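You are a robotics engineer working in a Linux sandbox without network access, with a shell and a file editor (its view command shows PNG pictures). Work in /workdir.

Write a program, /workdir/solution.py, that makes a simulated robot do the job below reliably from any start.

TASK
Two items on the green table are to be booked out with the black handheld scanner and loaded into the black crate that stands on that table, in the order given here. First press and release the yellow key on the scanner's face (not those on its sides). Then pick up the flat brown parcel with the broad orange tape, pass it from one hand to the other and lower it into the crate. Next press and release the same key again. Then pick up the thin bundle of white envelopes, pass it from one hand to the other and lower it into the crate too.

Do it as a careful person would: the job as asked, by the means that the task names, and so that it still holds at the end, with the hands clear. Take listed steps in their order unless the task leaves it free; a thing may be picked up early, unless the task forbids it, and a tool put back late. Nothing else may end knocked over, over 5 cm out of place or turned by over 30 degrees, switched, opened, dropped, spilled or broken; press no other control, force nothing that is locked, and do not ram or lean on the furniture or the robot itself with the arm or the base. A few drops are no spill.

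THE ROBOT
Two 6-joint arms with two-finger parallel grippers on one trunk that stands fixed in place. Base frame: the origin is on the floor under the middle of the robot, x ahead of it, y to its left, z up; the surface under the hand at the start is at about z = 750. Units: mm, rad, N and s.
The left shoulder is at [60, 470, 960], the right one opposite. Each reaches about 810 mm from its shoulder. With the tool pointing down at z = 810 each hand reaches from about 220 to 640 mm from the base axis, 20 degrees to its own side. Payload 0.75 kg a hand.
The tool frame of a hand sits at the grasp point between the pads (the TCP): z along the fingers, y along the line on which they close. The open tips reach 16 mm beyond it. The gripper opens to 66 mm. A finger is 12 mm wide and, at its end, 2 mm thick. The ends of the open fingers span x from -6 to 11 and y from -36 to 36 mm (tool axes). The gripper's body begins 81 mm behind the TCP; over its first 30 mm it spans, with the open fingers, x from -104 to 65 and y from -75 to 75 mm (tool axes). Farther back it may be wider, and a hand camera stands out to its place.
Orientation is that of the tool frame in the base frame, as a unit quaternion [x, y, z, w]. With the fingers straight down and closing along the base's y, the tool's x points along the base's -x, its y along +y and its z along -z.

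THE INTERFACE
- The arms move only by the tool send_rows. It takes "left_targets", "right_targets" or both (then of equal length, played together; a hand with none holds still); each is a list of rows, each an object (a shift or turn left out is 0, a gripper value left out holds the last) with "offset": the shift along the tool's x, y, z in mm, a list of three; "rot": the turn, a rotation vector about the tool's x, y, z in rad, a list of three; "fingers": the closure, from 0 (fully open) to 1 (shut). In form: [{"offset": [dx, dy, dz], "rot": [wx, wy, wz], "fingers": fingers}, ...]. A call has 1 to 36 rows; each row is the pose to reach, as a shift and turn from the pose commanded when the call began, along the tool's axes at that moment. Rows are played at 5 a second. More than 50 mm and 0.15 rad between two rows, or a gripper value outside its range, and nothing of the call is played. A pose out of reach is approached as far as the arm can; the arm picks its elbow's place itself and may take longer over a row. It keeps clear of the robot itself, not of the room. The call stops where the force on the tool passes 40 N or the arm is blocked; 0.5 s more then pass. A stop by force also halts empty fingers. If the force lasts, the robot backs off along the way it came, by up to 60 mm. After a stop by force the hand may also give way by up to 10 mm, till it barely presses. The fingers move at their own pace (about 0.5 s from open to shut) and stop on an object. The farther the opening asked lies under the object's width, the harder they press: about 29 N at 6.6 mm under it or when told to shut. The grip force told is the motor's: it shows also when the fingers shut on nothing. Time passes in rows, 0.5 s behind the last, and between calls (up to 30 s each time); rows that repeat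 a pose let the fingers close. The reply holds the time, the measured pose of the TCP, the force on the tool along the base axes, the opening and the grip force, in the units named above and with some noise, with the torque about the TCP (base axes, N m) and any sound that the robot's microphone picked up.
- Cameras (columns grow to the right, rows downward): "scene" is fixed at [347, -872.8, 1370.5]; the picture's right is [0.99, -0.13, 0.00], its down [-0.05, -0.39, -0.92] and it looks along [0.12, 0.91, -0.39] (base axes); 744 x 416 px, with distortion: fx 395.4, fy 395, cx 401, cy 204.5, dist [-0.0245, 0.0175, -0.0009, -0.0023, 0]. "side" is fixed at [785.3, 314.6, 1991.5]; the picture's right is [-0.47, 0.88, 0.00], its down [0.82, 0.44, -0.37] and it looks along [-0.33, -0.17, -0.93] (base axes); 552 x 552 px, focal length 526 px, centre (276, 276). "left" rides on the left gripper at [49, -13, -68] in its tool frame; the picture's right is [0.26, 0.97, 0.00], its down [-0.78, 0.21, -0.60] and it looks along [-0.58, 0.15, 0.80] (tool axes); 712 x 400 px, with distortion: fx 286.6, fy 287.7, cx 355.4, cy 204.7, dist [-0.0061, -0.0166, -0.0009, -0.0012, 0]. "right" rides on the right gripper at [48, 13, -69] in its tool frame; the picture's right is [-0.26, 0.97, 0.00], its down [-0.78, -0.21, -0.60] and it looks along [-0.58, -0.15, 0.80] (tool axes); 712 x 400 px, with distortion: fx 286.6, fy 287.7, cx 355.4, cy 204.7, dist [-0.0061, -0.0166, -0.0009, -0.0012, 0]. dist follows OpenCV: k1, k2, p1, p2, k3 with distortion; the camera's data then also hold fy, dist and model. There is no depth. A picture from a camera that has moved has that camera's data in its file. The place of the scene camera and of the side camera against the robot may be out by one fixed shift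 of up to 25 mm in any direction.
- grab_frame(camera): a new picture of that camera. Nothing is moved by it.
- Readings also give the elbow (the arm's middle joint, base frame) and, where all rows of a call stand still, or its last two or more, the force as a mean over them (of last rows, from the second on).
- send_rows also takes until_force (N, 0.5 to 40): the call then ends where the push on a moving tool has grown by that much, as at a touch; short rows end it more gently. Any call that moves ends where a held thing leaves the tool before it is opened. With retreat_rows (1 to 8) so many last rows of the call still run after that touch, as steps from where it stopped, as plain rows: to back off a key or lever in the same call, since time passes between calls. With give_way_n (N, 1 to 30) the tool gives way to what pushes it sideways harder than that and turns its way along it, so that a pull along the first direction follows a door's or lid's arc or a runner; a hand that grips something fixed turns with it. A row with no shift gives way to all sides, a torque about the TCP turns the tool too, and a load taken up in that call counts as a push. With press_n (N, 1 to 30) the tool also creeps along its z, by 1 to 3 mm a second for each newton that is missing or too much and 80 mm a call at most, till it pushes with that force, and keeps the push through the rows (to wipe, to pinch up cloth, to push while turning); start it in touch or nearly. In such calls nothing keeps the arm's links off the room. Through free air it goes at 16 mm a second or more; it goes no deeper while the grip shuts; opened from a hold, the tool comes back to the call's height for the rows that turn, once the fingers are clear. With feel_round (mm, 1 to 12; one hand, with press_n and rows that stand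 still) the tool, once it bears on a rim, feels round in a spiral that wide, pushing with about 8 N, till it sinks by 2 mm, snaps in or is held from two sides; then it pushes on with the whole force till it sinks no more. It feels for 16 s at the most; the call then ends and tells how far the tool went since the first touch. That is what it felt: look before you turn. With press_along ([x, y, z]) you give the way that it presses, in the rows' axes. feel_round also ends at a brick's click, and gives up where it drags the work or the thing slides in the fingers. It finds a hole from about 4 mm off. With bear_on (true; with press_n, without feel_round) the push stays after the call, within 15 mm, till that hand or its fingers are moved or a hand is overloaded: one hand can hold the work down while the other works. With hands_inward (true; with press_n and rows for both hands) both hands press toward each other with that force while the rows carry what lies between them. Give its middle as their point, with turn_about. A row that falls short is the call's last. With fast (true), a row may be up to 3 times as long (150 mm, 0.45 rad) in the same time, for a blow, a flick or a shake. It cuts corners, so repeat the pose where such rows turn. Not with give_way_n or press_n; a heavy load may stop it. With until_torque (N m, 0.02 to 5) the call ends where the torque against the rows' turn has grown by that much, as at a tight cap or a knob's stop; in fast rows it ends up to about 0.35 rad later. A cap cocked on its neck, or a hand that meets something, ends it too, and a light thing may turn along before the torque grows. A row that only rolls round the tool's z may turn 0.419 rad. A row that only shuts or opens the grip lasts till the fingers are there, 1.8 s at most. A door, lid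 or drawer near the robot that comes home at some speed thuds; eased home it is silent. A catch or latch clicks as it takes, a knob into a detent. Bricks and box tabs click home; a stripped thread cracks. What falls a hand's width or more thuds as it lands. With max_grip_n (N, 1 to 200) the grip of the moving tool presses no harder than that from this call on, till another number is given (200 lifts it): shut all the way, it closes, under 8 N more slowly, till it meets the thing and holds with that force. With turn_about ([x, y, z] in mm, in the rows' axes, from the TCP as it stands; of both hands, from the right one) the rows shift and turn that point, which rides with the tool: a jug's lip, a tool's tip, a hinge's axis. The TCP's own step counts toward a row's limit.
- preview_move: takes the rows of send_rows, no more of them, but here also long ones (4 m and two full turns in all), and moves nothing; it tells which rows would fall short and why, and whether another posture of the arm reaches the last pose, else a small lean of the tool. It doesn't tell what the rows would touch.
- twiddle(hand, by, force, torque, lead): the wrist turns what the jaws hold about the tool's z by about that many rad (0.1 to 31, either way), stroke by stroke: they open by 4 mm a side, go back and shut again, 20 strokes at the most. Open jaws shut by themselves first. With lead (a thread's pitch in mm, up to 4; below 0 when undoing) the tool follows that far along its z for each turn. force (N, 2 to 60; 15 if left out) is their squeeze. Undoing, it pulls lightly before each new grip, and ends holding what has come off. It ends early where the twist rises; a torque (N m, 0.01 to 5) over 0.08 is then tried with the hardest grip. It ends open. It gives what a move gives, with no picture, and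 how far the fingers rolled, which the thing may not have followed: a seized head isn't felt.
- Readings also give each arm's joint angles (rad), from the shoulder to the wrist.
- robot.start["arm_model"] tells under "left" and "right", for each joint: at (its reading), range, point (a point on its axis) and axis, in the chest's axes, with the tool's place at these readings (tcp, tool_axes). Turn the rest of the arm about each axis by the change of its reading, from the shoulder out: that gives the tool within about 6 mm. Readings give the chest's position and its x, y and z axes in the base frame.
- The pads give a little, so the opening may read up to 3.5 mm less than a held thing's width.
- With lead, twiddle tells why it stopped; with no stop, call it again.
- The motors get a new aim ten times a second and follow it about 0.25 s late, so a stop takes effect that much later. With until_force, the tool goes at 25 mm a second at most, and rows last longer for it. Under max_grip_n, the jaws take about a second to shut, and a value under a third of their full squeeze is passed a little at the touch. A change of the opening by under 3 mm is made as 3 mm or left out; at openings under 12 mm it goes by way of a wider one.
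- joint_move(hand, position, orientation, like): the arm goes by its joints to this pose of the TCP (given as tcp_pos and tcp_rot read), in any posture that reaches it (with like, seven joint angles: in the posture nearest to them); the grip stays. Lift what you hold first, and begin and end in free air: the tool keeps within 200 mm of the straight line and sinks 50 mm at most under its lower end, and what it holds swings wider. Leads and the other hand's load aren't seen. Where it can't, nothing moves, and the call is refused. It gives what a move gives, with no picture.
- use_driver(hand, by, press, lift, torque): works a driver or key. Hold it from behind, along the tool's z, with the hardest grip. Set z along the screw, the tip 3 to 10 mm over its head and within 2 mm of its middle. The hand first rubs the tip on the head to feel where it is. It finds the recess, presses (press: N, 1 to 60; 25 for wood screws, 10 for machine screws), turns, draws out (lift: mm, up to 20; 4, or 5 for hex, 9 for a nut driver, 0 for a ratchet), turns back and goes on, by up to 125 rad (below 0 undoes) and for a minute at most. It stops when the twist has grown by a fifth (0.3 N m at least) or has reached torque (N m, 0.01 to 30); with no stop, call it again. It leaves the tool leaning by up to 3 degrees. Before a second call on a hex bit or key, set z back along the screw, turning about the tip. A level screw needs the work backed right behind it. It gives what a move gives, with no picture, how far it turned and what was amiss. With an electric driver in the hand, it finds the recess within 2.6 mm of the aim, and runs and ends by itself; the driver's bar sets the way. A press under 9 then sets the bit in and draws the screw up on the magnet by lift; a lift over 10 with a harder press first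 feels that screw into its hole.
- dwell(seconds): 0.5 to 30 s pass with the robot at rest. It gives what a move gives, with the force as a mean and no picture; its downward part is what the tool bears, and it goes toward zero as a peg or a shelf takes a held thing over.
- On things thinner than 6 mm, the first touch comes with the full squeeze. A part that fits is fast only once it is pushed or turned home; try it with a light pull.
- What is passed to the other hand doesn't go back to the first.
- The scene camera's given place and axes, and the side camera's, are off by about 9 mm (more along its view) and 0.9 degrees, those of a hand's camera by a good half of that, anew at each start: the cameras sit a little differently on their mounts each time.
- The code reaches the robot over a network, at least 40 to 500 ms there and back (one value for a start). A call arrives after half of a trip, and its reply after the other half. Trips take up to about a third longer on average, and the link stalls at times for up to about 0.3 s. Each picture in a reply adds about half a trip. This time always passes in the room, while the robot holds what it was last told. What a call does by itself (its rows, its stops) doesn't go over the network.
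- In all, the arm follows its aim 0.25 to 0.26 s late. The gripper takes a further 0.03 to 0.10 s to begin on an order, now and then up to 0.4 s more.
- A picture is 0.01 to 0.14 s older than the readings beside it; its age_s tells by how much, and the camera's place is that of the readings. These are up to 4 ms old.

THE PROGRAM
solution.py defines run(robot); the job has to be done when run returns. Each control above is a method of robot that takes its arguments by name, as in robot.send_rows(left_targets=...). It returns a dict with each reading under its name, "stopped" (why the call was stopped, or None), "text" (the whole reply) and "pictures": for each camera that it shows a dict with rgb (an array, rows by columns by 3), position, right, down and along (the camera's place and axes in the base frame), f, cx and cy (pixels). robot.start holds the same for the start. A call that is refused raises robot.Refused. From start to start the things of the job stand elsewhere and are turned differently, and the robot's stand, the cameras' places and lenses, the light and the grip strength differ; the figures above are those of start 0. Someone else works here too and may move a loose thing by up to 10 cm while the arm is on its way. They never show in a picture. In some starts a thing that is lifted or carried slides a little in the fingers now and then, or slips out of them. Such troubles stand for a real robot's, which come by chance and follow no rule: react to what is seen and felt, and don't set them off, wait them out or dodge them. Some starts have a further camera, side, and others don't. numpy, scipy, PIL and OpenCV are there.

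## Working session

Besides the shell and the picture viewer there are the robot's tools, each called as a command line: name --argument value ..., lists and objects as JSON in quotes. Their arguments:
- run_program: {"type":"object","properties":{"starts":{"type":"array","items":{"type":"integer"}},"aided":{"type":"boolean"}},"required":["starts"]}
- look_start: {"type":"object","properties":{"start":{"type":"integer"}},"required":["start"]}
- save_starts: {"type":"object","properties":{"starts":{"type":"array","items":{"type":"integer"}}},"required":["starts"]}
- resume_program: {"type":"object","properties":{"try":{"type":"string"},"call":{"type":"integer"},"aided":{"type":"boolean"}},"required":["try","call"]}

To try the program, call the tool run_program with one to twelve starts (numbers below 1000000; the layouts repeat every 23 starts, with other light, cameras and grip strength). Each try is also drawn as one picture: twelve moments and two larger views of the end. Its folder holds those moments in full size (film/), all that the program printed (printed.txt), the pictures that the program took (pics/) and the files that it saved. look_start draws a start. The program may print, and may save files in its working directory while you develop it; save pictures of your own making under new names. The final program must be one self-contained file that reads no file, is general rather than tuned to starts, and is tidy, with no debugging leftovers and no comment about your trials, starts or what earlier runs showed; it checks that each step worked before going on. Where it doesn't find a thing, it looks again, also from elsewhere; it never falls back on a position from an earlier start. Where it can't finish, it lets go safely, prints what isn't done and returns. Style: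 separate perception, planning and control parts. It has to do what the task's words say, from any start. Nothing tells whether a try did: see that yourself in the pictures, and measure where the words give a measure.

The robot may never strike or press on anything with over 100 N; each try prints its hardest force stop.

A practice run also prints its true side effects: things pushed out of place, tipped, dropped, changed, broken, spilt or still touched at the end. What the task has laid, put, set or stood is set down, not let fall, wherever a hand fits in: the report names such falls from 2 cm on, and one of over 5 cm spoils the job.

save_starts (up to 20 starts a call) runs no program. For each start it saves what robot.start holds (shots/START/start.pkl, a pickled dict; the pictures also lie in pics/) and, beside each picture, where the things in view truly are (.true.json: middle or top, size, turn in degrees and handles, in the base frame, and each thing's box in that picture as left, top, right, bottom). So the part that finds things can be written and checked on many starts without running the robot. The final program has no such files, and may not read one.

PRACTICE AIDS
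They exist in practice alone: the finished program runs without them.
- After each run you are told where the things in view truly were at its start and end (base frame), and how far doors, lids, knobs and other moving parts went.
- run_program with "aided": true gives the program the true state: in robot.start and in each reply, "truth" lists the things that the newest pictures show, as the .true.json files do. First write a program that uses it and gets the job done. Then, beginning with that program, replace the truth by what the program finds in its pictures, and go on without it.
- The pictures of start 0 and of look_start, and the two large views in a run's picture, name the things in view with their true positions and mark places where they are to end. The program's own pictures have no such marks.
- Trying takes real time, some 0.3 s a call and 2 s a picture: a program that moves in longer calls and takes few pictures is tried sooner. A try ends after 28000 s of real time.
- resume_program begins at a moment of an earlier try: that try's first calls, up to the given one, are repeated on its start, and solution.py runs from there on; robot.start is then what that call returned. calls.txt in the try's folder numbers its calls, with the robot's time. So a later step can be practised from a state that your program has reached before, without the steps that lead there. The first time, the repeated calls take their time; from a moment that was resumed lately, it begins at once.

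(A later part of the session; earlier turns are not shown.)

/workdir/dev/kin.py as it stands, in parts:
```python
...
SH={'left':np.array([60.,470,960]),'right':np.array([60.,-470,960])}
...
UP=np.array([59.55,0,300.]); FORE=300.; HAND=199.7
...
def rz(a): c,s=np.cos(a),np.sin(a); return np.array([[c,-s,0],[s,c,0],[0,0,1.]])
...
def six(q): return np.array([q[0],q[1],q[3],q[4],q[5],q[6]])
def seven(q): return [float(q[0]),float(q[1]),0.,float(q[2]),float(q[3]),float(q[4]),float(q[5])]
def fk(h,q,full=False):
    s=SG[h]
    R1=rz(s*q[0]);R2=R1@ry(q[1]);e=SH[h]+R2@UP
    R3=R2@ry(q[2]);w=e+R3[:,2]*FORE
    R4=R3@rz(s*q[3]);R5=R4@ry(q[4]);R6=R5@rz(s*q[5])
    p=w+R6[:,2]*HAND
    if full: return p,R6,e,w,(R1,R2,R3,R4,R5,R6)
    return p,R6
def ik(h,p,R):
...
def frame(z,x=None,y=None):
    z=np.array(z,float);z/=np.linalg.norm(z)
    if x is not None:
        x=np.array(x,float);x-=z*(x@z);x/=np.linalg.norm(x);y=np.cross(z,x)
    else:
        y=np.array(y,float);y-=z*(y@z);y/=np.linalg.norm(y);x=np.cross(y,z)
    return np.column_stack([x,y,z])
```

run_program --starts '[0]' --aided true

```text
start 0: the program ran to its end; ended at 17 s after 18 calls; force stops 0; side effects: none; picture: runs/004_start0/film.png
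truly, at the start (base frame, mm): front scan key middle [460.0, -139.0, 770.0], slid to -0.0 (shut 0.0, open 1.0); orange-taped parcel middle [380.0, -350.0, 890.0], turned -90.0 degrees; upper black crate middle [646.0, 295.0, 901.0], turned -31.0 degrees; bundle of envelopes middle [666.0, -120.0, 848.0], turned 0.0 degrees; small upright parcel middle [380.0, -350.0, 812.0], turned -90.0 degrees; big parcel middle [658.0, -388.0, 988.0], turned -66.0 degrees
truly, at the end (base frame, mm): front scan key middle [460.0, -139.0, 770.0], slid to -0.0 (shut 0.0, open 1.0); orange-taped parcel middle [380.0, -350.0, 890.0], turned -90.0 degrees; upper black crate middle [646.0, 295.0, 901.0], turned -31.0 degrees; bundle of envelopes middle [666.0, -120.0, 848.0], turned 0.0 degrees; handheld scanner middle [460.0, -80.0, 760.0], turned 0.0 degrees; left scan key middle [423.0, -68.0, 760.0], slid to -0.0 (shut 0.0, open 1.0); held parcel middle [670.0, -150.0, 795.0], turned -90.0 degrees; small upright parcel middle [380.0, -350.0, 812.0], turned -90.0 degrees; square parcel middle [646.0, -374.0, 839.0], turned -60.0 degrees; big parcel middle [658.0, -388.0, 988.0], turned -66.0 degrees; tall parcel middle [842.0, -93.0, 878.0], turned -50.0 degrees; grey parcel middle [814.0, -315.0, 859.0], turned -60.0 degrees; low parcel middle [823.0, -322.0, 780.0], turned -60.0 degrees; black mailer bag middle [886.0, -87.0, 766.0]
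truly, parts that move: front scan key slides from 0 (shut) to 1 (open) mm: -0 at the start, -0 to -0 on the way, -0 at the end; left scan key slides from 0 (shut) to 1 (open) mm: -0 at the start, -0 to -0 on the way, -0 at the end
lbow: [230.0, -329.8, 1172.0]
----- shut wall 6.6 []
clock: 6.4
right_tcp_pos: [459.8, -140.2, 945.3]
right_tcp_rot: [0.001, 1.0, -0.003, -0.004]
right_wrist_force: [-1.5, -1.1, 4.0]
right_mean force: [-0.25, -1.1, 3.98]
right_ft_torque: [-0.12, 0.23, 0.03]
right_width: 0.0
right_gripper_force: 21.3
right_joint angles: [0.689, 0.614, 0.0, 1.042, 0.0, 1.497, 0.689]
right_elbow: [231.1, -329.1, 1171.0]
right joints allow a turn about the tool's z of: [2.269, -3.665]
ik [array([0.69, 0.68, 1.22, 0.  , 1.24, 0.69])]
----- jm wall 8.6 []
clock: 7.9
right_tcp_pos: [459.9, -140.7, 858.0]
right_tcp_rot: [0.002, 1.0, -0.003, -0.003]
right_wrist_force: [2.2, 1.2, 6.2]
right_ft_torque: [-0.17, 0.26, -0.01]
right_width: 0.0
right_gripper_force: 20.6
right_joint angles: [0.689, 0.684, 0.0, 1.216, 0.0, 1.25, 0.691]
right_elbow: [242.0, -320.0, 1155.1]
----- dwell wall 10.1 []
clock: 9.9
right_tcp_pos: [459.5, -140.8, 856.7]
right_tcp_rot: [0.001, 1.0, -0.003, -0.003]
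right_wrist_force: [1.8, 0.2, 5.4]
right_mean force: [2.09, 0.91, 5.01]
right_ft_torque: [-0.22, 0.29, 0.03]
right_width: 0.0
right_gripper_force: 20.5
right_joint angles: [0.689, 0.684, 0.0, 1.22, 0.0, 1.246, 0.691]
right_elbow: [242.0, -320.0, 1155.1]
----- tiny wall 10.6 []
clock: 10.8
right_tcp_pos: [459.2, -140.9, 856.4]
right_tcp_rot: [0.001, 1.0, -0.003, -0.003]
right_wrist_force: [2.6, 1.7, 3.5]
right_ft_torque: [0.02, 0.11, 0.0]
right_width: 0.0
right_gripper_force: 20.2
right_joint angles: [0.689, 0.686, 0.0, 1.22, 0.0, 1.246, 0.691]
right_elbow: [242.0, -320.0, 1155.1]
right joints allow a turn about the tool's z of: [2.269, -3.665]
----- down wall 11.5 []
clock: 11.9
right_tcp_pos: [458.3, -141.0, 818.3]
right_tcp_rot: [0.001, 1.0, -0.003, -0.003]
right_wrist_force: [3.2, 0.7, 4.6]
right_ft_torque: [-0.19, 0.27, 0.03]
right_width: 0.0
right_gripper_force: 20.2
right_joint angles: [0.689, 0.735, 0.0, 1.264, 0.0, 1.15, 0.691]
right_elbow: [248.9, -314.0, 1143.0]
right joints allow a turn about the tool's z of: [2.269, -3.665]
----- press wall 15.4 []
clock: 16.1
right_tcp_pos: [455.2, -143.5, 796.5]
right_tcp_rot: [0.001, 1.0, -0.012, -0.015]
right_wrist_force: [0.5, -0.4, -8.1]
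right_ft_torque: [0.29, -0.23, 0.01]
right_width: 0.0
right_gripper_force: 20.4
right_joint angles: [0.691, 0.778, 0.0, 1.264, 0.0, 1.138, 0.691]
right_elbow: [255.0, -308.9, 1132.0]
right joints allow a turn about the tool's z of: [2.269, -3.665]
a touch in row 10; it went on from row 12
heard: click, click, click, click
```

```bash
cd /workdir/runs/004_start0; ls -R . | head -60; cat calls.txt; head -60 printed.txt
```

```text
.:
calls.txt
film
film.png
log.pkl
pics
printed.txt
solution.py

./film:
00_0s.png
01_0s.png
02_5s.png
03_5s.png
04_5s.png
05_11s.png
06_11s.png
07_12s.png
08_12s.png
09_12s.png
10_17s.png
11_17s.png

./pics:
000_left.json
000_left.png
000_right.json
000_right.png
000_scene.json
000_scene.png
000_side.json
000_side.png
002_right.json
002_right.png
005_right.json
005_right.png
007_right.json
007_right.png
010_right.json
010_right.png
012_right.json
012_right.png
017_right.json
017_right.png
018_scene.json
018_scene.png
020_right.json
020_right.png
1 1.1 s send_rows
2 1.3 s grab_frame
3 1.6 s preview_move
4 3.2 s joint_move
5 3.4 s grab_frame
6 4.8 s joint_move
7 5.0 s grab_frame
8 6.4 s send_rows
9 6.6 s grab_frame
10 7.9 s joint_move
11 8.1 s grab_frame
12 9.9 s dwell
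13 10.8 s send_rows
14 11.9 s send_rows
15 12.2 s grab_frame
16 12.5 s grab_frame
17 16.1 s send_rows
18 16.3 s grab_frame
['Refused', 'start']
----- rows wall 0.8 []
clock: 1.1
right_tcp_pos: [298.1, -469.9, 1218.3]
right_tcp_rot: [-0.002, 1.0, -0.002, -0.002]
right_wrist_force: [-8.9, 1.5, -11.6]
right_ft_torque: [0.07, -0.28, 0.06]
right_width: 66.1
right_gripper_force: 0.0
right_joint angles: [0.002, -0.26, 0.0, 1.297, -0.003, 2.108, -0.003]
right_elbow: [40.9, -469.8, 1265.1]
right joints allow a turn about the tool's z of: [2.967, -2.967]
----- grab wall 1.6 ['right']
taken
----- preview wall 2.0 []
right hand would fall short: row 1 (row 1: joint 5 at its end (1 is at the shoulder); short by 581.0 mm and 0.0 rad; no clear posture reaches the last pose from here)
ik [array([0.55, 0.26, 1.03, 0.  , 1.86, 0.55])]
----- jm wall 2.9 []
clock: 3.2
right_tcp_pos: [419.3, -253.6, 1115.7]
right_tcp_rot: [0.001, 1.0, -0.005, -0.007]
right_wrist_force: [-14.1, -8.6, -9.6]
right_ft_torque: [-0.26, 0.28, -0.01]
right_width: 66.1
right_gripper_force: 0.0
right_joint angles: [0.543, 0.258, 0.0, 1.042, -0.002, 1.861, 0.545]
right_elbow: [175.1, -401.0, 1234.9]
ik [array([0.69, 0.61, 1.04, 0.  , 1.49, 0.69])]
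----- jm wall 4.6 []
clock: 4.8
right_tcp_pos: [459.7, -141.0, 948.2]
right_tcp_rot: [0.0, 1.0, -0.004, -0.003]
right_wrist_force: [1.6, 1.7, 5.0]
right_ft_torque: [-0.24, 0.2, 0.03]
right_width: 66.1
right_gripper_force: 0.1
right_joint angles: [0.689, 0.609, 0.0, 1.042, -0.002, 1.499, 0.689]
right_elbow: [230.0, -329.8, 1172.0]
----- shut wall 6.6 []
clock: 6.4
right_tcp_pos: [459.8, -140.2, 945.3]
right_tcp_rot: [0.001, 1.0, -0.003, -0.004]
right_wrist_force: [-1.5, -1.1, 4.0]
right_mean force: [-0.25, -1.1, 3.98]
right_ft_torque: [-0.12, 0.23, 0.03]
right_width: 0.0
right_gripper_force: 21.3
right_joint angles: [0.689, 0.614, 0.0, 1.042, 0.0, 1.497, 0.689]
right_elbow: [231.1, -329.1, 1171.0]
right joints allow a turn about the tool's z of: [2.269, -3.665]
ik [array([0.69, 0.68, 1.22, 0.  , 1.24, 0.69])]
----- jm wall 8.6 []
clock: 7.9
right_tcp_pos: [459.9, -140.7, 858.0]
right_tcp_rot: [0.002, 1.0, -0.003, -0.003]
right_wrist_force: [2.2, 1.2, 6.2]
right_ft_torque: [-0.17, 0.26, -0.01]
right_width: 0.0
right_gripper_force: 20.6
right_joint angles: [0.689, 0.684, 0.0, 1.216, 0.0, 1.25, 0.691]
```

```bash
cd /workdir/runs/004_start0/pics; cat > /workdir/dev/mont.py <<'EOF'
import sys,cv2,numpy as np,os
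def mont(files,out,cols=2,w=712):
    ims=[]
    for f in files:
        im=cv2.imread(f) if isinstance(f,str) else f
        s=w/im.shape[1];im=cv2.resize(im,(w,int(im.shape[0]*s)),interpolation=cv2.INTER_AREA if s<1 else cv2.INTER_CUBIC)
        if isinstance(f,str): cv2.putText(im,os.path.basename(f)[:-4],(5,16),0,0.5,(0,255,255),1)
        ims.append(im)
    rows=[]
    for k in range(0,len(ims),cols):
        r=ims[k:k+cols];h=max(i.shape[0] for i in r)
        r=[np.pad(i,((0,h-i.shape[0]),(0,0),(0,0))) for i in r]
        while len(r)<cols: r.append(np.zeros_like(r[0]))
        rows.append(np.hstack(r))
    cv2.imwrite(out,np.vstack(rows))
if __name__=='__main__':
    mont(sys.argv[3:],'/tmp/m.png',int(sys.argv[1]),int(sys.argv[2]))
EOF
python3 /workdir/dev/mont.py 2 712 005_right.png 007_right.png 010_right.png 012_right.png 017_right.png 018_scene.png
```

```text
(no output)
```

View /tmp/m.png

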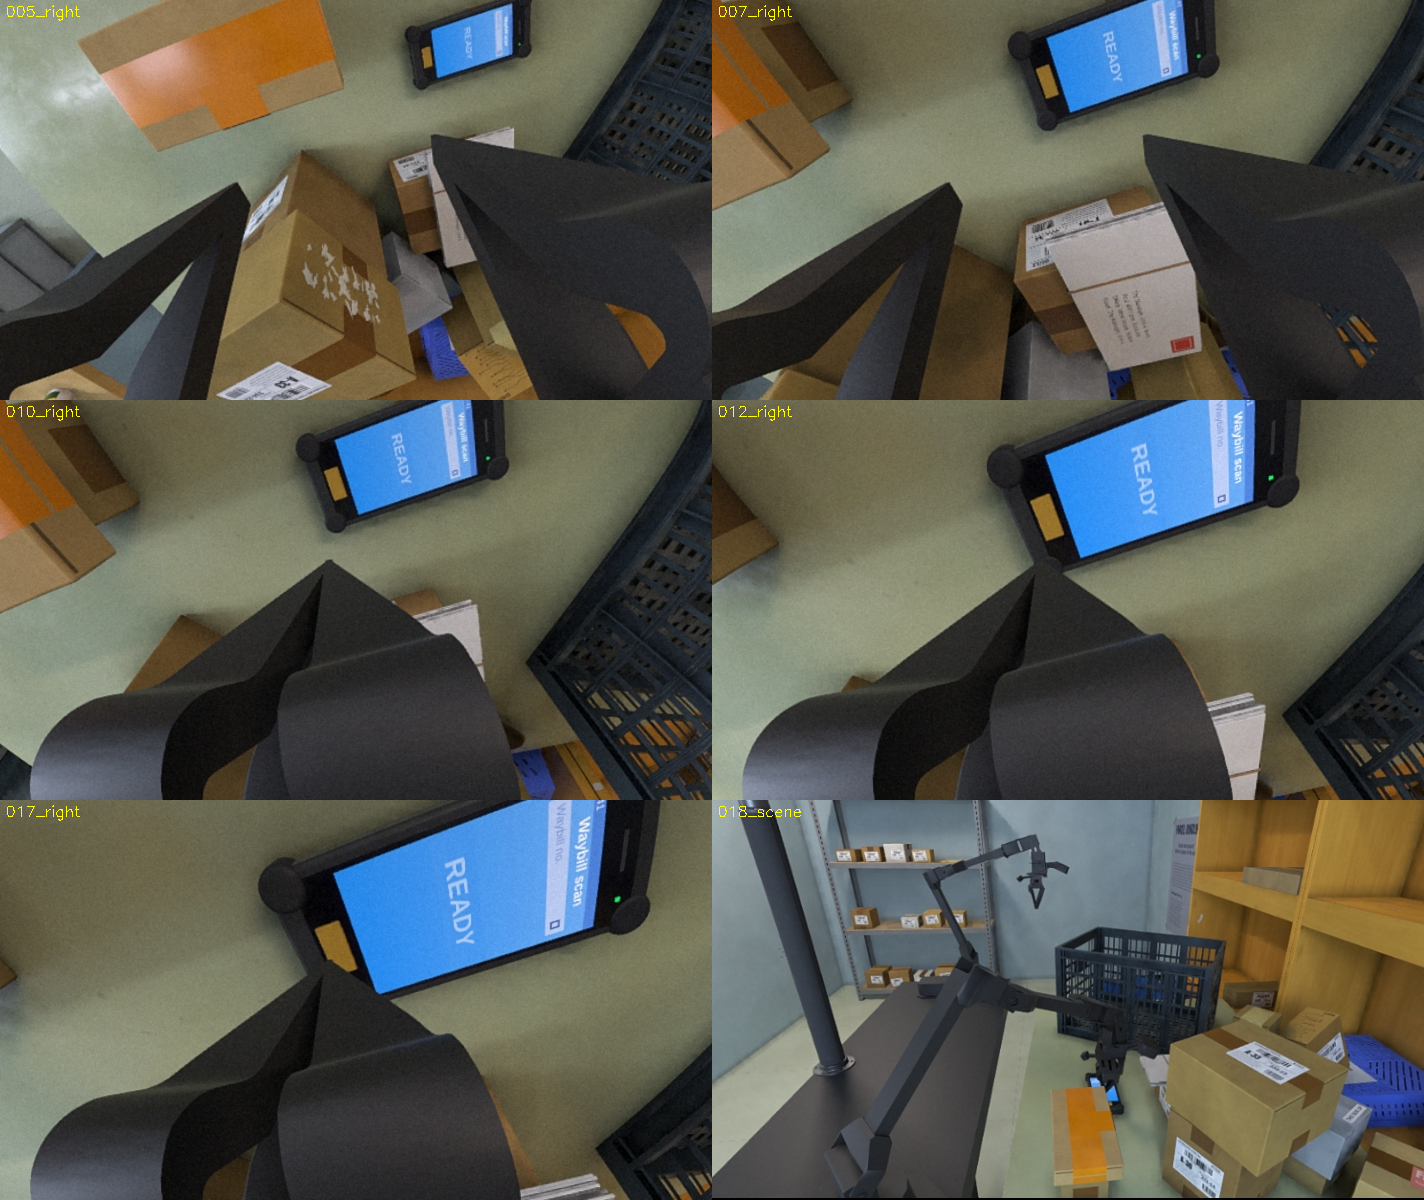

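```bash
cd /workdir/runs/004_start0/; python3 /workdir/dev/mont.py 2 712 pics/020_right.png film/11_17s.png; python3 -c "
import pickle
L=pickle.load(open('log.pkl','rb'))
print(L[-1][1]['truth']); print(L[-2][1].keys())"
```

```text
[{'name': 'front scan key', 'centre': [460.0, -139.0, 770.0], 'handles': [[460.0, -139.0, 771.0]], 'moves': 'slides', 'axis': [0.0, 0.0, -1.0], 'now': -0.0, 'shut_open': [0.0, 1.0]}, {'name': 'orange-taped parcel', 'centre': [380.0, -350.0, 890.0], 'size': [204.0, 108.0, 31.0], 'yaw': -90.0, 'tilt': 0, 'foot_top_z': [875.0, 906.0]}, {'name': 'upper black crate', 'centre': [646.0, 295.0, 901.0], 'size': [482.0, 338.0, 302.0], 'yaw': -31.0, 'tilt': 0, 'foot_top_z': [750.0, 1052.0]}, {'name': 'bundle of envelopes', 'centre': [666.0, -120.0, 848.0], 'size': [224.0, 114.0, 14.0], 'yaw': 0.0, 'tilt': 0, 'foot_top_z': [841.0, 855.0]}, {'name': 'handheld scanner', 'centre': [460.0, -80.0, 760.0], 'size': [80.0, 160.0, 21.0], 'yaw': 0.0, 'tilt': 0, 'foot_top_z': [750.0, 771.0]}, {'name': 'left scan key', 'centre': [423.0, -68.0, 760.0], 'handles': [[422.0, -68.0, 760.0]], 'moves': 'slides', 'axis': [1.0, 0.0, 0.0], 'now': -0.0, 'shut_open': [0.0, 1.0]}, {'name': 'held parcel', 'centre': [670.0, -150.0, 795.0], 'size': [147.0, 145.0, 91.0], 'yaw': -90.0, 'tilt': 0, 'foot_top_z': [750.0, 841.0]}, {'name': 'small upright parcel', 'centre': [380.0, -350.0, 812.0], 'size': [85.0, 85.0, 125.0], 'yaw': -90.0, 'tilt': 0, 'foot_top_z': [750.0, 875.0]}, {'name': 'square parcel', 'centre': [646.0, -374.0, 839.0], 'size': [150.0, 168.0, 178.0], 'yaw': -60.0, 'tilt': 0, 'foot_top_z': [750.0, 928.0]}, {'name': 'big parcel', 'centre': [658.0, -388.0, 988.0], 'size': [200.0, 190.0, 120.0], 'yaw': -66.0, 'tilt': 0, 'foot_top_z': [928.0, 1048.0]}, {'name': 'tall parcel',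 'centre': [842.0, -93.0, 878.0], 'size': [90.0, 92.0, 186.0], 'yaw': -50.0, 'tilt': 1, 'foot_top_z': [784.0, 971.0]}, {'name': 'grey parcel', 'centre': [814.0, -315.0, 859.0], 'size': [228.0, 128.0, 98.0], 'yaw': -60.0, 'tilt': 0, 'foot_top_z': [810.0, 908.0]}, {'name': 'low parcel', 'centre': [823.0, -322.0, 780.0], 'size': [190.0, 115.0, 60.0], 'yaw': -60.0, 'tilt': 0, 'foot_top_z': [750.0, 810.0]}, {'name': 'black mailer bag', 'centre': [886.0, -87.0, 766.0], 'corners': [[1008.0, -111.0, 766.0], [939.0, 25.0, 767.0], [767.0, -62.0, 766.0], [836.0, -197.0, 767.0]], 'top_z': 785.0}]
dict_keys(['stopped', 'text', 'clock', 'left_tcp_pos', 'left_tcp_rot', 'left_wrist_force', 'left_ft_torque', 'left_width', 'left_gripper_force', 'left_joint angles', 'left_elbow', 'right_tcp_pos', 'right_tcp_rot', 'right_wrist_force', 'right_ft_torque', 'right_width', 'right_gripper_force', 'right_joint angles', 'right_elbow', "right joints allow a turn about the tool's z of", 'a touch in row 10; it went on from row 12', 'chest position', 'chest axes', 'heard', 'truth', 'pictures'])
```

View /tmp/m.png

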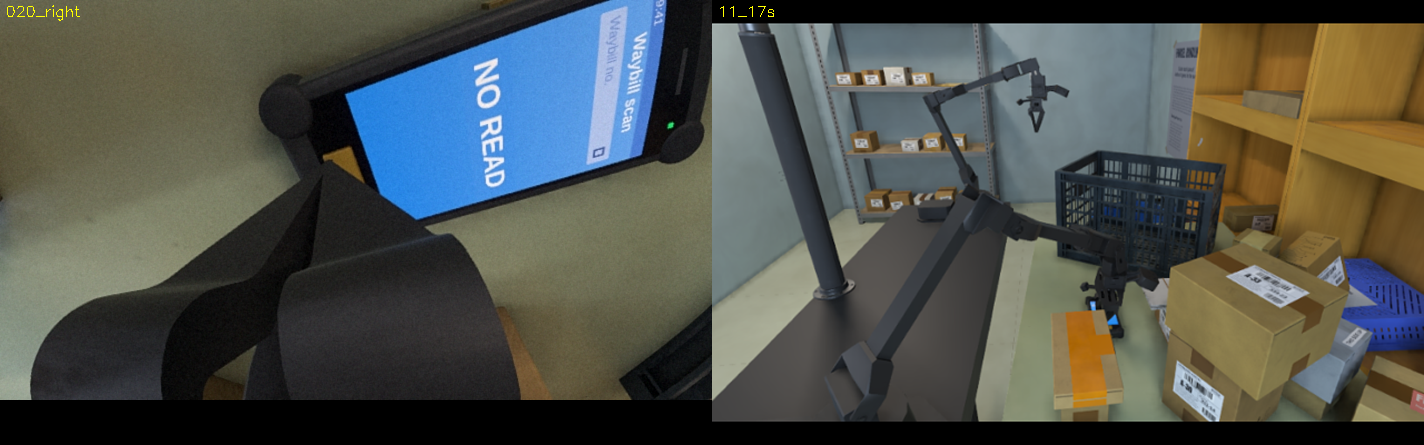

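```bash
cd /workdir/dev; cat > vis.py <<'EOF'
import numpy as np,cv2,pickle,json,glob
from kin import *
def proj(P,pts):
    C=np.column_stack([P['right'],P['down'],P['along']]);v=(np.asarray(pts,float)-P['position'])@C
    x,y=v[...,0]/v[...,2],v[...,1]/v[...,2]
    k1,k2,p1,p2,k3=P.get('dist',np.zeros(5));r2=x*x+y*y;g=1+k1*r2+k2*r2*r2
    return np.stack([P['f']*(x*g+2*p1*x*y+p2*(r2+2*x*x))+P['cx'],P.get('fy',P['f'])*(y*g+p1*(r2+2*y*y)+2*p2*x*y)+P['cy']],-1)
def boxlines(lo,hi):
    c=np.array([[[lo,hi][(k>>a)&1][a] for a in range(3)] for k in range(8)],float)
    return [(c[i],c[j]) for i in range(8) for j in range(i) if bin(i^j).count('1')==1]
def draw(im,P,segs,col,s=1):
    for a,b in segs:
        u=proj(P,np.linspace(a,b,6))*s+(s-1)/2
        if np.all(np.abs(u)<5000): cv2.polylines(im,[np.round(u*16).astype(np.int32)],False,col,1,cv2.LINE_AA,4)
EOF
python3 -c "
from vis import *
from mont import mont
ims=[]
for i,h in ((1,'right'),(14,'right'),(11,'left'),(16,'left')):
    s=pickle.load(open(f'../shots/{i}/start.pkl','rb'));P=s['pictures']['scene']
    im=cv2.resize((255*(P['rgb'][:,:,::-1]/255.)**0.55).astype(np.uint8),None,fx=2,fy=2,interpolation=cv2.INTER_CUBIC)
    p,R,e,w,Rs=fk(h,six(s[h+'_joint angles']),True)
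    draw(im,P,[(p+R@a,p+R@b) for a,b in boxlines((-104,-75,-111),(65,75,-81))],(0,255,0),2)
    draw(im,P,[(p+R@a,p+R@b) for a,b in boxlines((-6,-36,15),(11,36,16))],(0,255,255),2)
    draw(im,P,[(p+R@a,p+R@b) for a,b in boxlines((-30,-30,-230),(30,30,-111))],(255,255,0),2)
    draw(im,P,[(e+Rs[2]@a,e+Rs[2]@b) for a,b in boxlines((-25,-25,0),(25,25,300))],(0,0,255),2)
    ims.append(im)
mont(ims,'/tmp/m.png',2,950)
"
```

```text
(no output)
```

View /tmp/m.png

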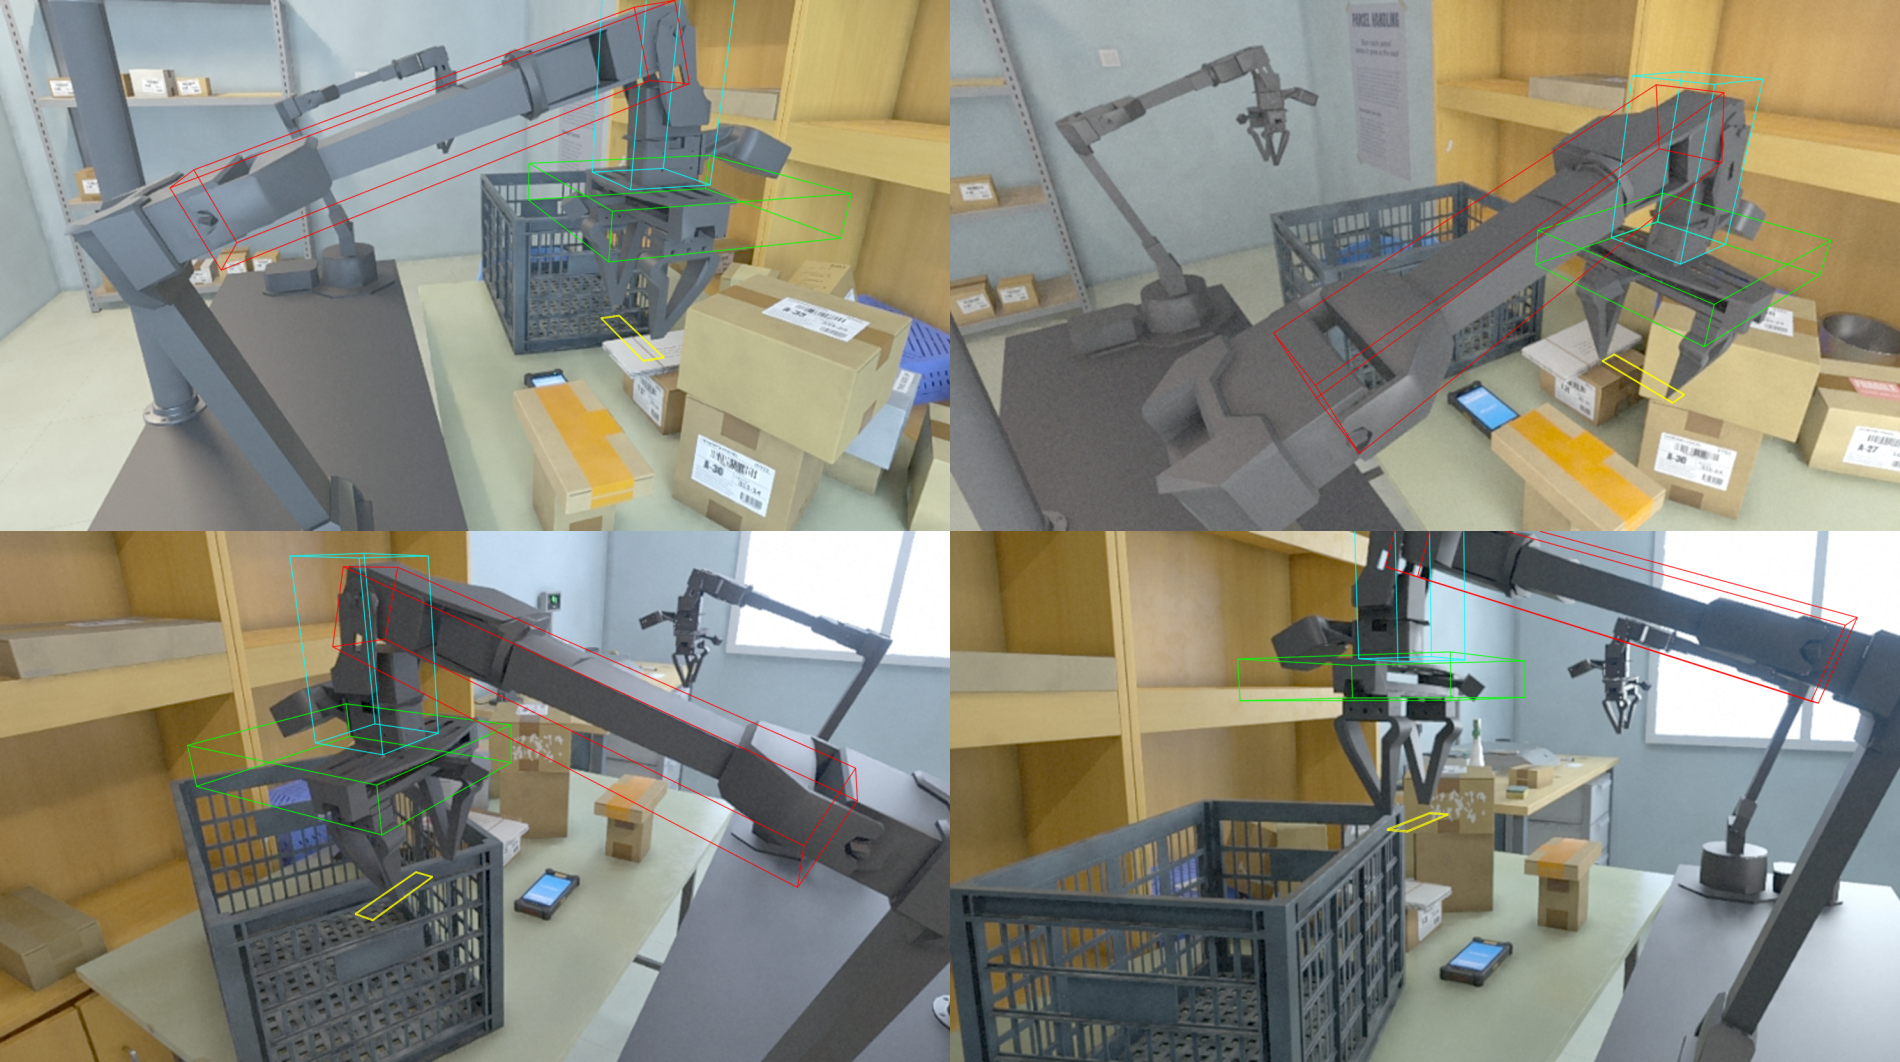

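```bash
cd /workdir/dev; cat > feas.py <<'EOF'
from kin import *
import json,glob
def truth(i):
    th={}
    for f in glob.glob(f'../shots/{i}/pics/*.true.json'):
        for t in json.load(open(f))['things']: th[t['name']]=t
    return th
L1=np.linalg.norm(UP)
def elbow(w,sh):
    v=w-sh;d=np.linalg.norm(v,axis=-1,keepdims=True);u=v/d
    a=(d*d+L1*L1-FORE**2)/(2*d);hh=np.sqrt(np.maximum(L1*L1-a*a,0))
    n=np.array([0,0,1.])-u*u[...,2:3];n/=np.linalg.norm(n,axis=-1,keepdims=True)
    return sh+u*a+n*hh,d[...,0]
SPH=np.array([[0,0,-200,33],[0,0,-165,33],[0,0,-130,33],[0,-45,-92,30],[0,0,-92,30],[0,45,-92,30],[-80,0,-122,30],[-45,0,-120,22],[50,0,-72,22],[0,50,-55,22],[0,-50,-55,22],[0,42,-22,14],[0,-42,-22,14],[2,35,10,8],[2,-35,10,8]],float)
def wall(p,c,yaw):
    q=(p-np.array([c[0],c[1],0]))@rz(yaw)
    a=np.abs(q[...,:2])-np.array([234,162.])
    s=np.linalg.norm(np.maximum(a,0),axis=-1)+np.minimum(a.max(-1),0)
    return np.hypot(np.maximum(np.abs(s)-7,0),np.maximum(q[...,2]-1052,0)),s
def clear(p,R,c,yaw):
    w=p-R[:,2]*HAND;e,d=elbow(w,SH['left'])
    pts=p[:,None]+SPH[:,:3]@R.T
    m=(wall(pts,c,yaw)[0]-SPH[:,3]).min(1)
    t=np.linspace(0,1,25)[None,:,None]
    m=np.minimum(m,wall(e[:,None]*t+w[:,None]*(1-t),c,yaw)[0].min(1)-26)
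    m=np.minimum(m,wall(e[:,None]*t+SH['left']*(1-t),c,yaw)[0].min(1)-28)
    f=(w-e)/FORE;q5=np.arccos(np.clip(f@R[:,2],-1,1))
    m[(d>595)|(q5>2.1)]=-99
    return m
if __name__=='__main__':
  for i in range(23):
    t=truth(i)['upper black crate'];c=np.array(t['centre'][:2]);yaw=np.radians(t['yaw'])
    g=np.stack(np.meshgrid(np.arange(-200,201,15.),np.arange(-135,136,15.)),-1).reshape(-1,2)
    G=np.c_[g,np.zeros(len(g))]@rz(yaw).T+[c[0],c[1],759]
    res={}
    for th in (50,60,70):
      best=(999,)
      for az in range(-180,180,15):
        a=np.radians(az);T=np.radians(th);u=np.array([np.cos(a),np.sin(a),0]);v=np.array([-u[1],u[0],0])
        z=u*np.cos(T)-[0,0,np.sin(T)];n=u*np.sin(T)+[0,0,np.cos(T)]
        ok=np.ones(len(G),bool)
        for su in(-1,1):
          for sv in(-1,1): ok&=wall(G+su*57*u+sv*112*v,c,yaw)[1]<-7-20
        if not ok.any(): continue
        for sg in (1,-1):
          R=frame(z,y=sg*n);F=G[ok]+57*u
          p0=F-90*z+7*n
          m0=np.min([clear(p0+[0,0,dz],R,c,yaw) for dz in (0,100,200,300)],0)
          for h in range(5,100,5):
            tip=F+u*(-np.sqrt(114**2-h*h)-8)+[0,0,h]
            m=np.minimum(m0,clear(tip+33*n-16*z,R,c,yaw))
            if m.max()>18:
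                k=m.argmax()
                if (h,-m[k])<best[:2] or len(best)==1: best=(h,-round(m[k]),az,sg,G[ok][k][:2].round().tolist())
                break
      res[th]=best
    print(i,c,t['yaw'],res)
EOF
time python3 feas.py
```

```text
0 [646. 295.] -31.0 {50: (999,), 60: (999,), 70: (999,)}
1 [573. 378.] -95.0 {50: (999,), 60: (999,), 70: (999,)}
2 [520. 222.] 18.0 {50: (5, -23, 15, -1, [591.0, 229.0]), 60: (5, -20, 15, -1, [539.0, 244.0]), 70: (35, -20, 0, 1, [472.0, 207.0])}
3 [657. 271.] 149.0 {50: (999,), 60: (999,), 70: (999,)}
4 [592. 268.] -16.0 {50: (999,), 60: (999,), 70: (75, -19, -60, 1, [515.0, 290.0])}
5 [631. 147.] 0.0 {50: (999,), 60: (999,), 70: (999,)}
6 [489. 271.] 13.0 {50: (5, -40, 15, 1, [568.0, 305.0]), 60: (5, -45, 15, 1, [539.0, 298.0]), 70: (5, -51, 15, 1, [510.0, 291.0])}
7 [504. 282.] 7.0 {50: (5, -39, 0, 1, [601.0, 309.0]), 60: (5, -44, 0, 1, [572.0, 305.0]), 70: (5, -39, -15, 1, [514.0, 283.0])}
8 [578. 312.] -90.0 {50: (999,), 60: (999,), 70: (999,)}
9 [559. 306.] 1.0 {50: (5, -18, -30, 1, [644.0, 307.0]), 60: (5, -25, -90, -1, [495.0, 245.0]), 70: (5, -31, -105, 1, [480.0, 275.0])}
10 [589. 272.] 171.0 {50: (999,), 60: (55, -19, -90, 1, [515.0, 253.0]), 70: (80, -22, -30, -1, [520.0, 283.0])}
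11 [655. 256.] -28.0 {50: (999,), 60: (999,), 70: (999,)}
12 [525. 228.] -162.0 {50: (5, -21, 15, 1, [587.0, 248.0]), 60: (5, -21, 15, -1, [539.0, 248.0]), 70: (30, -19, 15, 1, [482.0, 230.0])}
13 [677. 257.] -168.0 {50: (999,), 60: (999,), 70: (999,)}
14 [489. 225.] 176.0 {50: (5, -38, -15, 1, [614.0, 216.0]), 60: (5, -35, -15, 1, [554.0, 220.0]), 70: (5, -32, -30, 1, [494.0, 225.0])}
15 [601. 360.] 158.0 {50: (999,), 60: (40, -20, 75, -1, [539.0, 434.0]), 70: (40, -18, 60, -1, [522.0, 392.0])}
16 [635. 310.] 107.0 {50: (999,), 60: (999,), 70: (999,)}
17 [521. 275.] -178.0 {50: (5, -35, -15, 1, [631.0, 279.0]), 60: (5, -30, 0, 1, [585.0, 292.0]), 70: (5, -35, -60, 1, [497.0, 244.0])}
18 [552. 323.] -103.0 {50: (999,), 60: (999,), 70: (999,)}
19 [608. 316.] -169.0 {50: (999,), 60: (55, -19, -75, -1, [533.0, 256.0]), 70: (75, -21, -30, -1, [525.0, 300.0])}
20 [500. 176.] -3.0 {50: (5, -22, -15, 1, [600.0, 171.0]), 60: (5, -18, -30, 1, [525.0, 175.0]), 70: (10, -18, -75, -1, [419.0, 150.0])}
21 [606. 356.] 173.0 {50: (999,), 60: (55, -19, -90, 1, [533.0, 335.0]), 70: (70, -18, -45, -1, [537.0, 365.0])}
22 [622. 318.] 111.0 {50: (999,), 60: (999,), 70: (999,)}
real	0m35.788s
user	0m35.674s
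sys	0m0.125s
```

```bash
cd /workdir/dev; sed -i 's/for dz in (0,100,200,300)/for dz in (0,)/; s/for th in (50,60,70)/for th in (60,75,90)/; s/range(5,100,5)/range(5,111,5)/; s/-7-20$/-7-10/' feas.py; time python3 feas.py
```

```text
0 [646. 295.] -31.0 {60: (999,), 75: (110, -19, 60, 1, [539.0, 272.0]), 90: (80, -21, -150, -1, [577.0, 336.0])}
1 [573. 378.] -95.0 {60: (999,), 75: (65, -20, 90, -1, [565.0, 459.0]), 90: (65, -20, -120, -1, [561.0, 414.0])}
2 [520. 222.] 18.0 {60: (5, -30, 30, -1, [572.0, 239.0]), 75: (5, -34, 45, -1, [515.0, 220.0]), 90: (5, -34, 30, -1, [463.0, 188.0])}
3 [657. 271.] 149.0 {60: (999,), 75: (999,), 90: (999,)}
4 [592. 268.] -16.0 {60: (999,), 75: (45, -20, -105, 1, [521.0, 257.0]), 90: (45, -19, -165, 1, [519.0, 304.0])}
5 [631. 147.] 0.0 {60: (999,), 75: (999,), 90: (999,)}
6 [489. 271.] 13.0 {60: (5, -45, 15, 1, [539.0, 298.0]), 75: (5, -49, 15, 1, [495.0, 288.0]), 90: (5, -51, 30, 1, [437.0, 274.0])}
7 [504. 282.] 7.0 {60: (5, -44, 0, 1, [572.0, 305.0]), 75: (5, -47, -15, 1, [514.0, 283.0]), 90: (5, -45, 30, 1, [467.0, 293.0])}
8 [578. 312.] -90.0 {60: (999,), 75: (65, -20, -105, 1, [563.0, 407.0]), 90: (65, -20, -105, -1, [563.0, 422.0])}
9 [559. 306.] 1.0 {60: (5, -30, -30, 1, [659.0, 308.0]), 75: (5, -35, -105, 1, [509.0, 290.0]), 90: (5, -32, -120, 1, [524.0, 320.0])}
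10 [589. 272.] 171.0 {60: (45, -19, -105, 1, [513.0, 239.0]), 75: (30, -18, -75, -1, [567.0, 291.0]), 90: (35, -19, -90, -1, [539.0, 310.0])}
11 [655. 256.] -28.0 {60: (999,), 75: (999,), 90: (999,)}
12 [525. 228.] -162.0 {60: (5, -29, 30, -1, [568.0, 258.0]), 75: (5, -35, 30, -1, [534.0, 215.0]), 90: (5, -34, 45, -1, [477.0, 197.0])}
13 [677. 257.] -168.0 {60: (999,), 75: (999,), 90: (999,)}
14 [489. 225.] 176.0 {60: (5, -43, -15, 1, [585.0, 233.0]), 75: (5, -45, -30, 1, [509.0, 224.0]), 90: (5, -44, 150, -1, [435.0, 244.0])}
15 [601. 360.] 158.0 {60: (35, -20, 30, 1, [645.0, 375.0]), 75: (20, -19, 30, -1, [600.0, 344.0]), 90: (20, -18, 75, -1, [539.0, 353.0])}
16 [635. 310.] 107.0 {60: (999,), 75: (110, -19, -75, 1, [578.0, 444.0]), 90: (85, -19, 135, 1, [600.0, 373.0])}
17 [521. 275.] -178.0 {60: (5, -41, 0, 1, [615.0, 308.0]), 75: (5, -44, -30, 1, [541.0, 276.0]), 90: (5, -45, -135, 1, [481.0, 274.0])}
18 [552. 323.] -103.0 {60: (999,), 75: (60, -20, 90, -1, [562.0, 434.0]), 90: (60, -20, -135, -1, [542.0, 346.0])}
19 [608. 316.] -169.0 {60: (25, -19, -75, 1, [568.0, 232.0]), 75: (10, -18, -75, -1, [574.0, 279.0]), 90: (10, -18, -90, -1, [548.0, 335.0])}
20 [500. 176.] -3.0 {60: (5, -31, -15, 1, [585.0, 172.0]), 75: (5, -35, -15, 1, [526.0, 190.0]), 90: (5, -37, -150, 1, [450.0, 179.0])}
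21 [606. 356.] 173.0 {60: (50, -20, -90, -1, [559.0, 301.0]), 75: (35, -20, -120, 1, [518.0, 337.0]), 90: (35, -19, -90, -1, [553.0, 378.0])}
22 [622. 318.] 111.0 {60: (999,), 75: (50, -18, -75, -1, [583.0, 378.0]), 90: (50, -18, -90, -1, [567.0, 420.0])}
real	0m33.330s
user	0m33.421s
sys	0m0.068s
```

```bash
cd /workdir/dev; cat > feas2.py <<'EOF'
from feas import *
for i in (0,1,3,5,8,11,13,16,18,22):
    t=truth(i)['upper black crate'];c=np.array(t['centre'][:2]);yaw=np.radians(t['yaw'])
    g=np.stack(np.meshgrid(np.arange(-200,201,15.),np.arange(-135,136,15.)),-1).reshape(-1,2)
    G=np.c_[g,np.zeros(len(g))]@rz(yaw).T+[c[0],c[1],759]
    out={}
    for mg in (8,18):
      best=(999,)
      for az in range(-180,180,30):
        for sg in (0,):
          R=rz(np.radians(az))@frame([0,0,-1],x=[-1,0,0])
          for h in range(30,200,5):
            m=clear(G+[0,0,h+16],R,c,yaw)
            if m.max()>mg:
                k=m.argmax()
                if h<best[0]: best=(h,az,G[k][:2].round().tolist(),g[k].tolist())
                break
      out[mg]=best
    print(i,c,t['yaw'],out)
EOF
time python3 feas2.py
```

```text
0 [646. 295.] -31.0 {8: (50, -180, [539.0, 272.0], [-80.0, -75.0]), 18: (70, -180, [547.0, 285.0], [-80.0, -60.0])}
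1 [573. 378.] -95.0 {8: (45, -180, [577.0, 428.0], [-50.0, 0.0]), 18: (65, -180, [562.0, 429.0], [-50.0, -15.0])}
3 [657. 271.] 149.0 {8: (65, -180, [540.0, 271.0], [100.0, 60.0]), 18: (80, -180, [540.0, 271.0], [100.0, 60.0])}
5 [631. 147.] 0.0 {8: (65, -150, [521.0, 222.0], [-110.0, 75.0]), 18: (85, -120, [521.0, 207.0], [-110.0, 60.0])}
8 [578. 312.] -90.0 {8: (45, -180, [578.0, 452.0], [-140.0, 0.0]), 18: (65, -180, [563.0, 437.0], [-125.0, -15.0])}
11 [655. 256.] -28.0 {8: (70, -180, [523.0, 241.0], [-110.0, -75.0]), 18: (85, -180, [543.0, 248.0], [-95.0, -60.0])}
13 [677. 257.] -168.0 {8: (60, -120, [564.0, 310.0], [100.0, -75.0]), 18: (80, -120, [549.0, 306.0], [115.0, -75.0])}
16 [635. 310.] 107.0 {8: (50, -180, [578.0, 444.0], [145.0, 15.0]), 18: (70, -180, [583.0, 430.0], [130.0, 15.0])}
18 [552. 323.] -103.0 {8: (40, -180, [560.0, 357.0], [-35.0, 0.0]), 18: (60, -180, [560.0, 357.0], [-35.0, 0.0])}
22 [622. 318.] 111.0 {8: (30, -180, [570.0, 453.0], [145.0, 0.0]), 18: (50, -30, [570.0, 453.0], [145.0, 0.0])}
real	0m10.707s
user	0m9.018s
sys	0m1.776s
```

```bash
cd /workdir/dev; cat > proto_base.py <<'EOF'

import pickle
class Rig:
    def __init__(s,robot):
        s.robot=robot;s.r=robot.start;s.log=[];s.truth={}
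        s.note(robot.start)
    def note(s,r):
        for t in r.get('truth',[]): s.truth[t['name']]=t
        if 'clock' in r: s.r=r
        return r
    def pose(s,h): return np.array(s.r[h+'_tcp_pos']),Rot.from_quat(s.r[h+'_tcp_rot']).as_matrix()
    def q(s,h): return six(s.r[h+'_joint angles'])
    def say(s,tag,h):
        r=s.r;extra={k:v for k,v in r.items() if not k.startswith(('left','right','chest','text','truth','pictures','clock')) and v}
        print(f"{r['clock']:.1f} {tag} {h[0]} p={r[h+'_tcp_pos']} F={r[h+'_wrist_force']} w={r[h+'_width']} g={r[h+'_gripper_force']}",extra or '')
    def look(s,c,tag=''):
        r=s.note(s.robot.grab_frame(camera=c));s.log.append((tag,c,r['pictures'][c],{k:v for k,v in s.r.items() if k!='pictures'},r.get('truth')))
        return r['pictures'][c]
    def jm(s,h,p,R,tag='jm'):
        qs=ik(h,np.array(p,float),R);q=min(qs,key=lambda q:np.abs(q-s.q(h)).sum())
        s.note(s.robot.joint_move(hand=h,position=list(map(float,p)),orientation=Rot.from_matrix(R).as_quat().tolist(),like=seven(q)));s.say(tag+str(q.round(2)),h)
    def lin(s,h,p,R=None,step=25,tag='lin',fingers=None,hold=0,**kw):
        p0,R0=s.pose(h);R=R0 if R is None else R
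        d=R0.T@(np.array(p,float)-p0);w=Rot.from_matrix(R0.T@R).as_rotvec()
        n=int(max(1,np.ceil(np.linalg.norm(d)/step),np.ceil(np.linalg.norm(w)/0.1)))
        rows=[{'offset':(d*k/n).tolist(),'rot':(w*k/n).tolist()} for k in range(1,n+1)]
        if fingers is not None:
            for r in rows: r['fingers']=fingers
        rows+=[rows[-1]]*hold
        s.note(s.robot.send_rows(**{h+'_targets':rows},**kw));s.say(tag,h)
    def grip(s,h,f,**kw):
        s.note(s.robot.send_rows(**{h+'_targets':[{'fingers':f}]*2},**kw));s.say('grip',h)
    def tell(s,*names):
        for n in names:
            t=s.truth.get(n)
            if t: print('   truth',n,t['centre'],t.get('yaw'),t.get('tilt'),t.get('foot_top_z'))
    def save(s): pickle.dump(s.log,open('log.pkl','wb'))
PAR='orange-taped parcel';ENV='bundle of envelopes';CR='upper black crate'
DOWN=frame([0,0,-1],x=[-1,0,0])
EOF
cat > p1.py <<'EOF'
def press(g):
    k=np.array(g.truth['front scan key']['centre'])
    g.jm('right',k+[0,0,250],DOWN);g.grip('right',1);g.look('right','key250')
    g.lin('right',k+[0,0,100],DOWN);g.look('right','key100')
    g.lin('right',k+[0,0,40],DOWN);g.look('right','key40')
    g.lin('right',k+[0,0,5],DOWN,step=3,until_force=4,tag='press');g.look('right','pressed')
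    g.lin('right',k+[0,0,50],DOWN,tag='release');g.look('right','released')
    g.lin('right',k+[0,0,300],DOWN,fingers=0,step=40)
def run(robot):
    g=Rig(robot)
    try:
        press(g)
        c=np.array(g.truth[PAR]['centre']);RR=frame([0,1,0],y=[0,0,1])
        gp=c+[0,-102+28,0]
        g.jm('right',gp+[0,-80,200],RR);g.look('right','par200')
        g.lin('right',gp+[0,-80,80],RR);g.look('right','par80')
        g.lin('right',gp+[0,-80,0],RR);g.look('right','par0')
        g.lin('right',gp,RR,step=15);g.look('right','parin')
        g.grip('right',1);g.look('right','parshut');g.tell(PAR)
        g.lin('right',gp+[0,0,40],RR,step=15);g.look('right','lift');g.look('scene');g.tell(PAR)
        g.lin('right',gp+[0,0,290],RR)
        H=np.array([380,-74,1180.])
        g.lin('right',H,RR);g.look('scene');g.tell(PAR)
        RL=frame([0,-1,0],y=[0,0,-1])
        g.jm('left',H+[0,148+150,70],RL);g.look('left','h150');g.tell(PAR)
        c=np.array(g.truth[PAR]['centre'])
        g.lin('left',c+[0,74+70,0],RL);g.look('left','h70')
        g.lin('left',c+[0,78,0],RL,step=15);g.look('left','h0')
        g.grip('left',1);g.look('left','hshut');g.tell(PAR)
        g.grip('right',0);g.lin('right',H+[0,-120,0],RR);g.look('right','gave');g.look('scene');g.tell(PAR)
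        cr=np.array(g.truth[CR]['centre'])
        D=frame([0,0,-1],x=[0,1,0])
        g.jm('left',[430,250,1300],frame([0.7,0,-0.7],x=[0,1,0]));g.look('left','over');g.tell(PAR)
        g.lin('left',[cr[0]-20,cr[1],1150],D);g.tell(PAR)
        g.lin('left',[cr[0]-20,cr[1],970],D);g.look('left','in');g.tell(PAR)
        g.lin('left',[cr[0]-20,cr[1],910],D,step=4,until_force=5);g.look('left','down');g.tell(PAR)
    finally: g.save()
EOF
cat kin.py proto_base.py p1.py > ../solution.py
```

```text
(no output)
```

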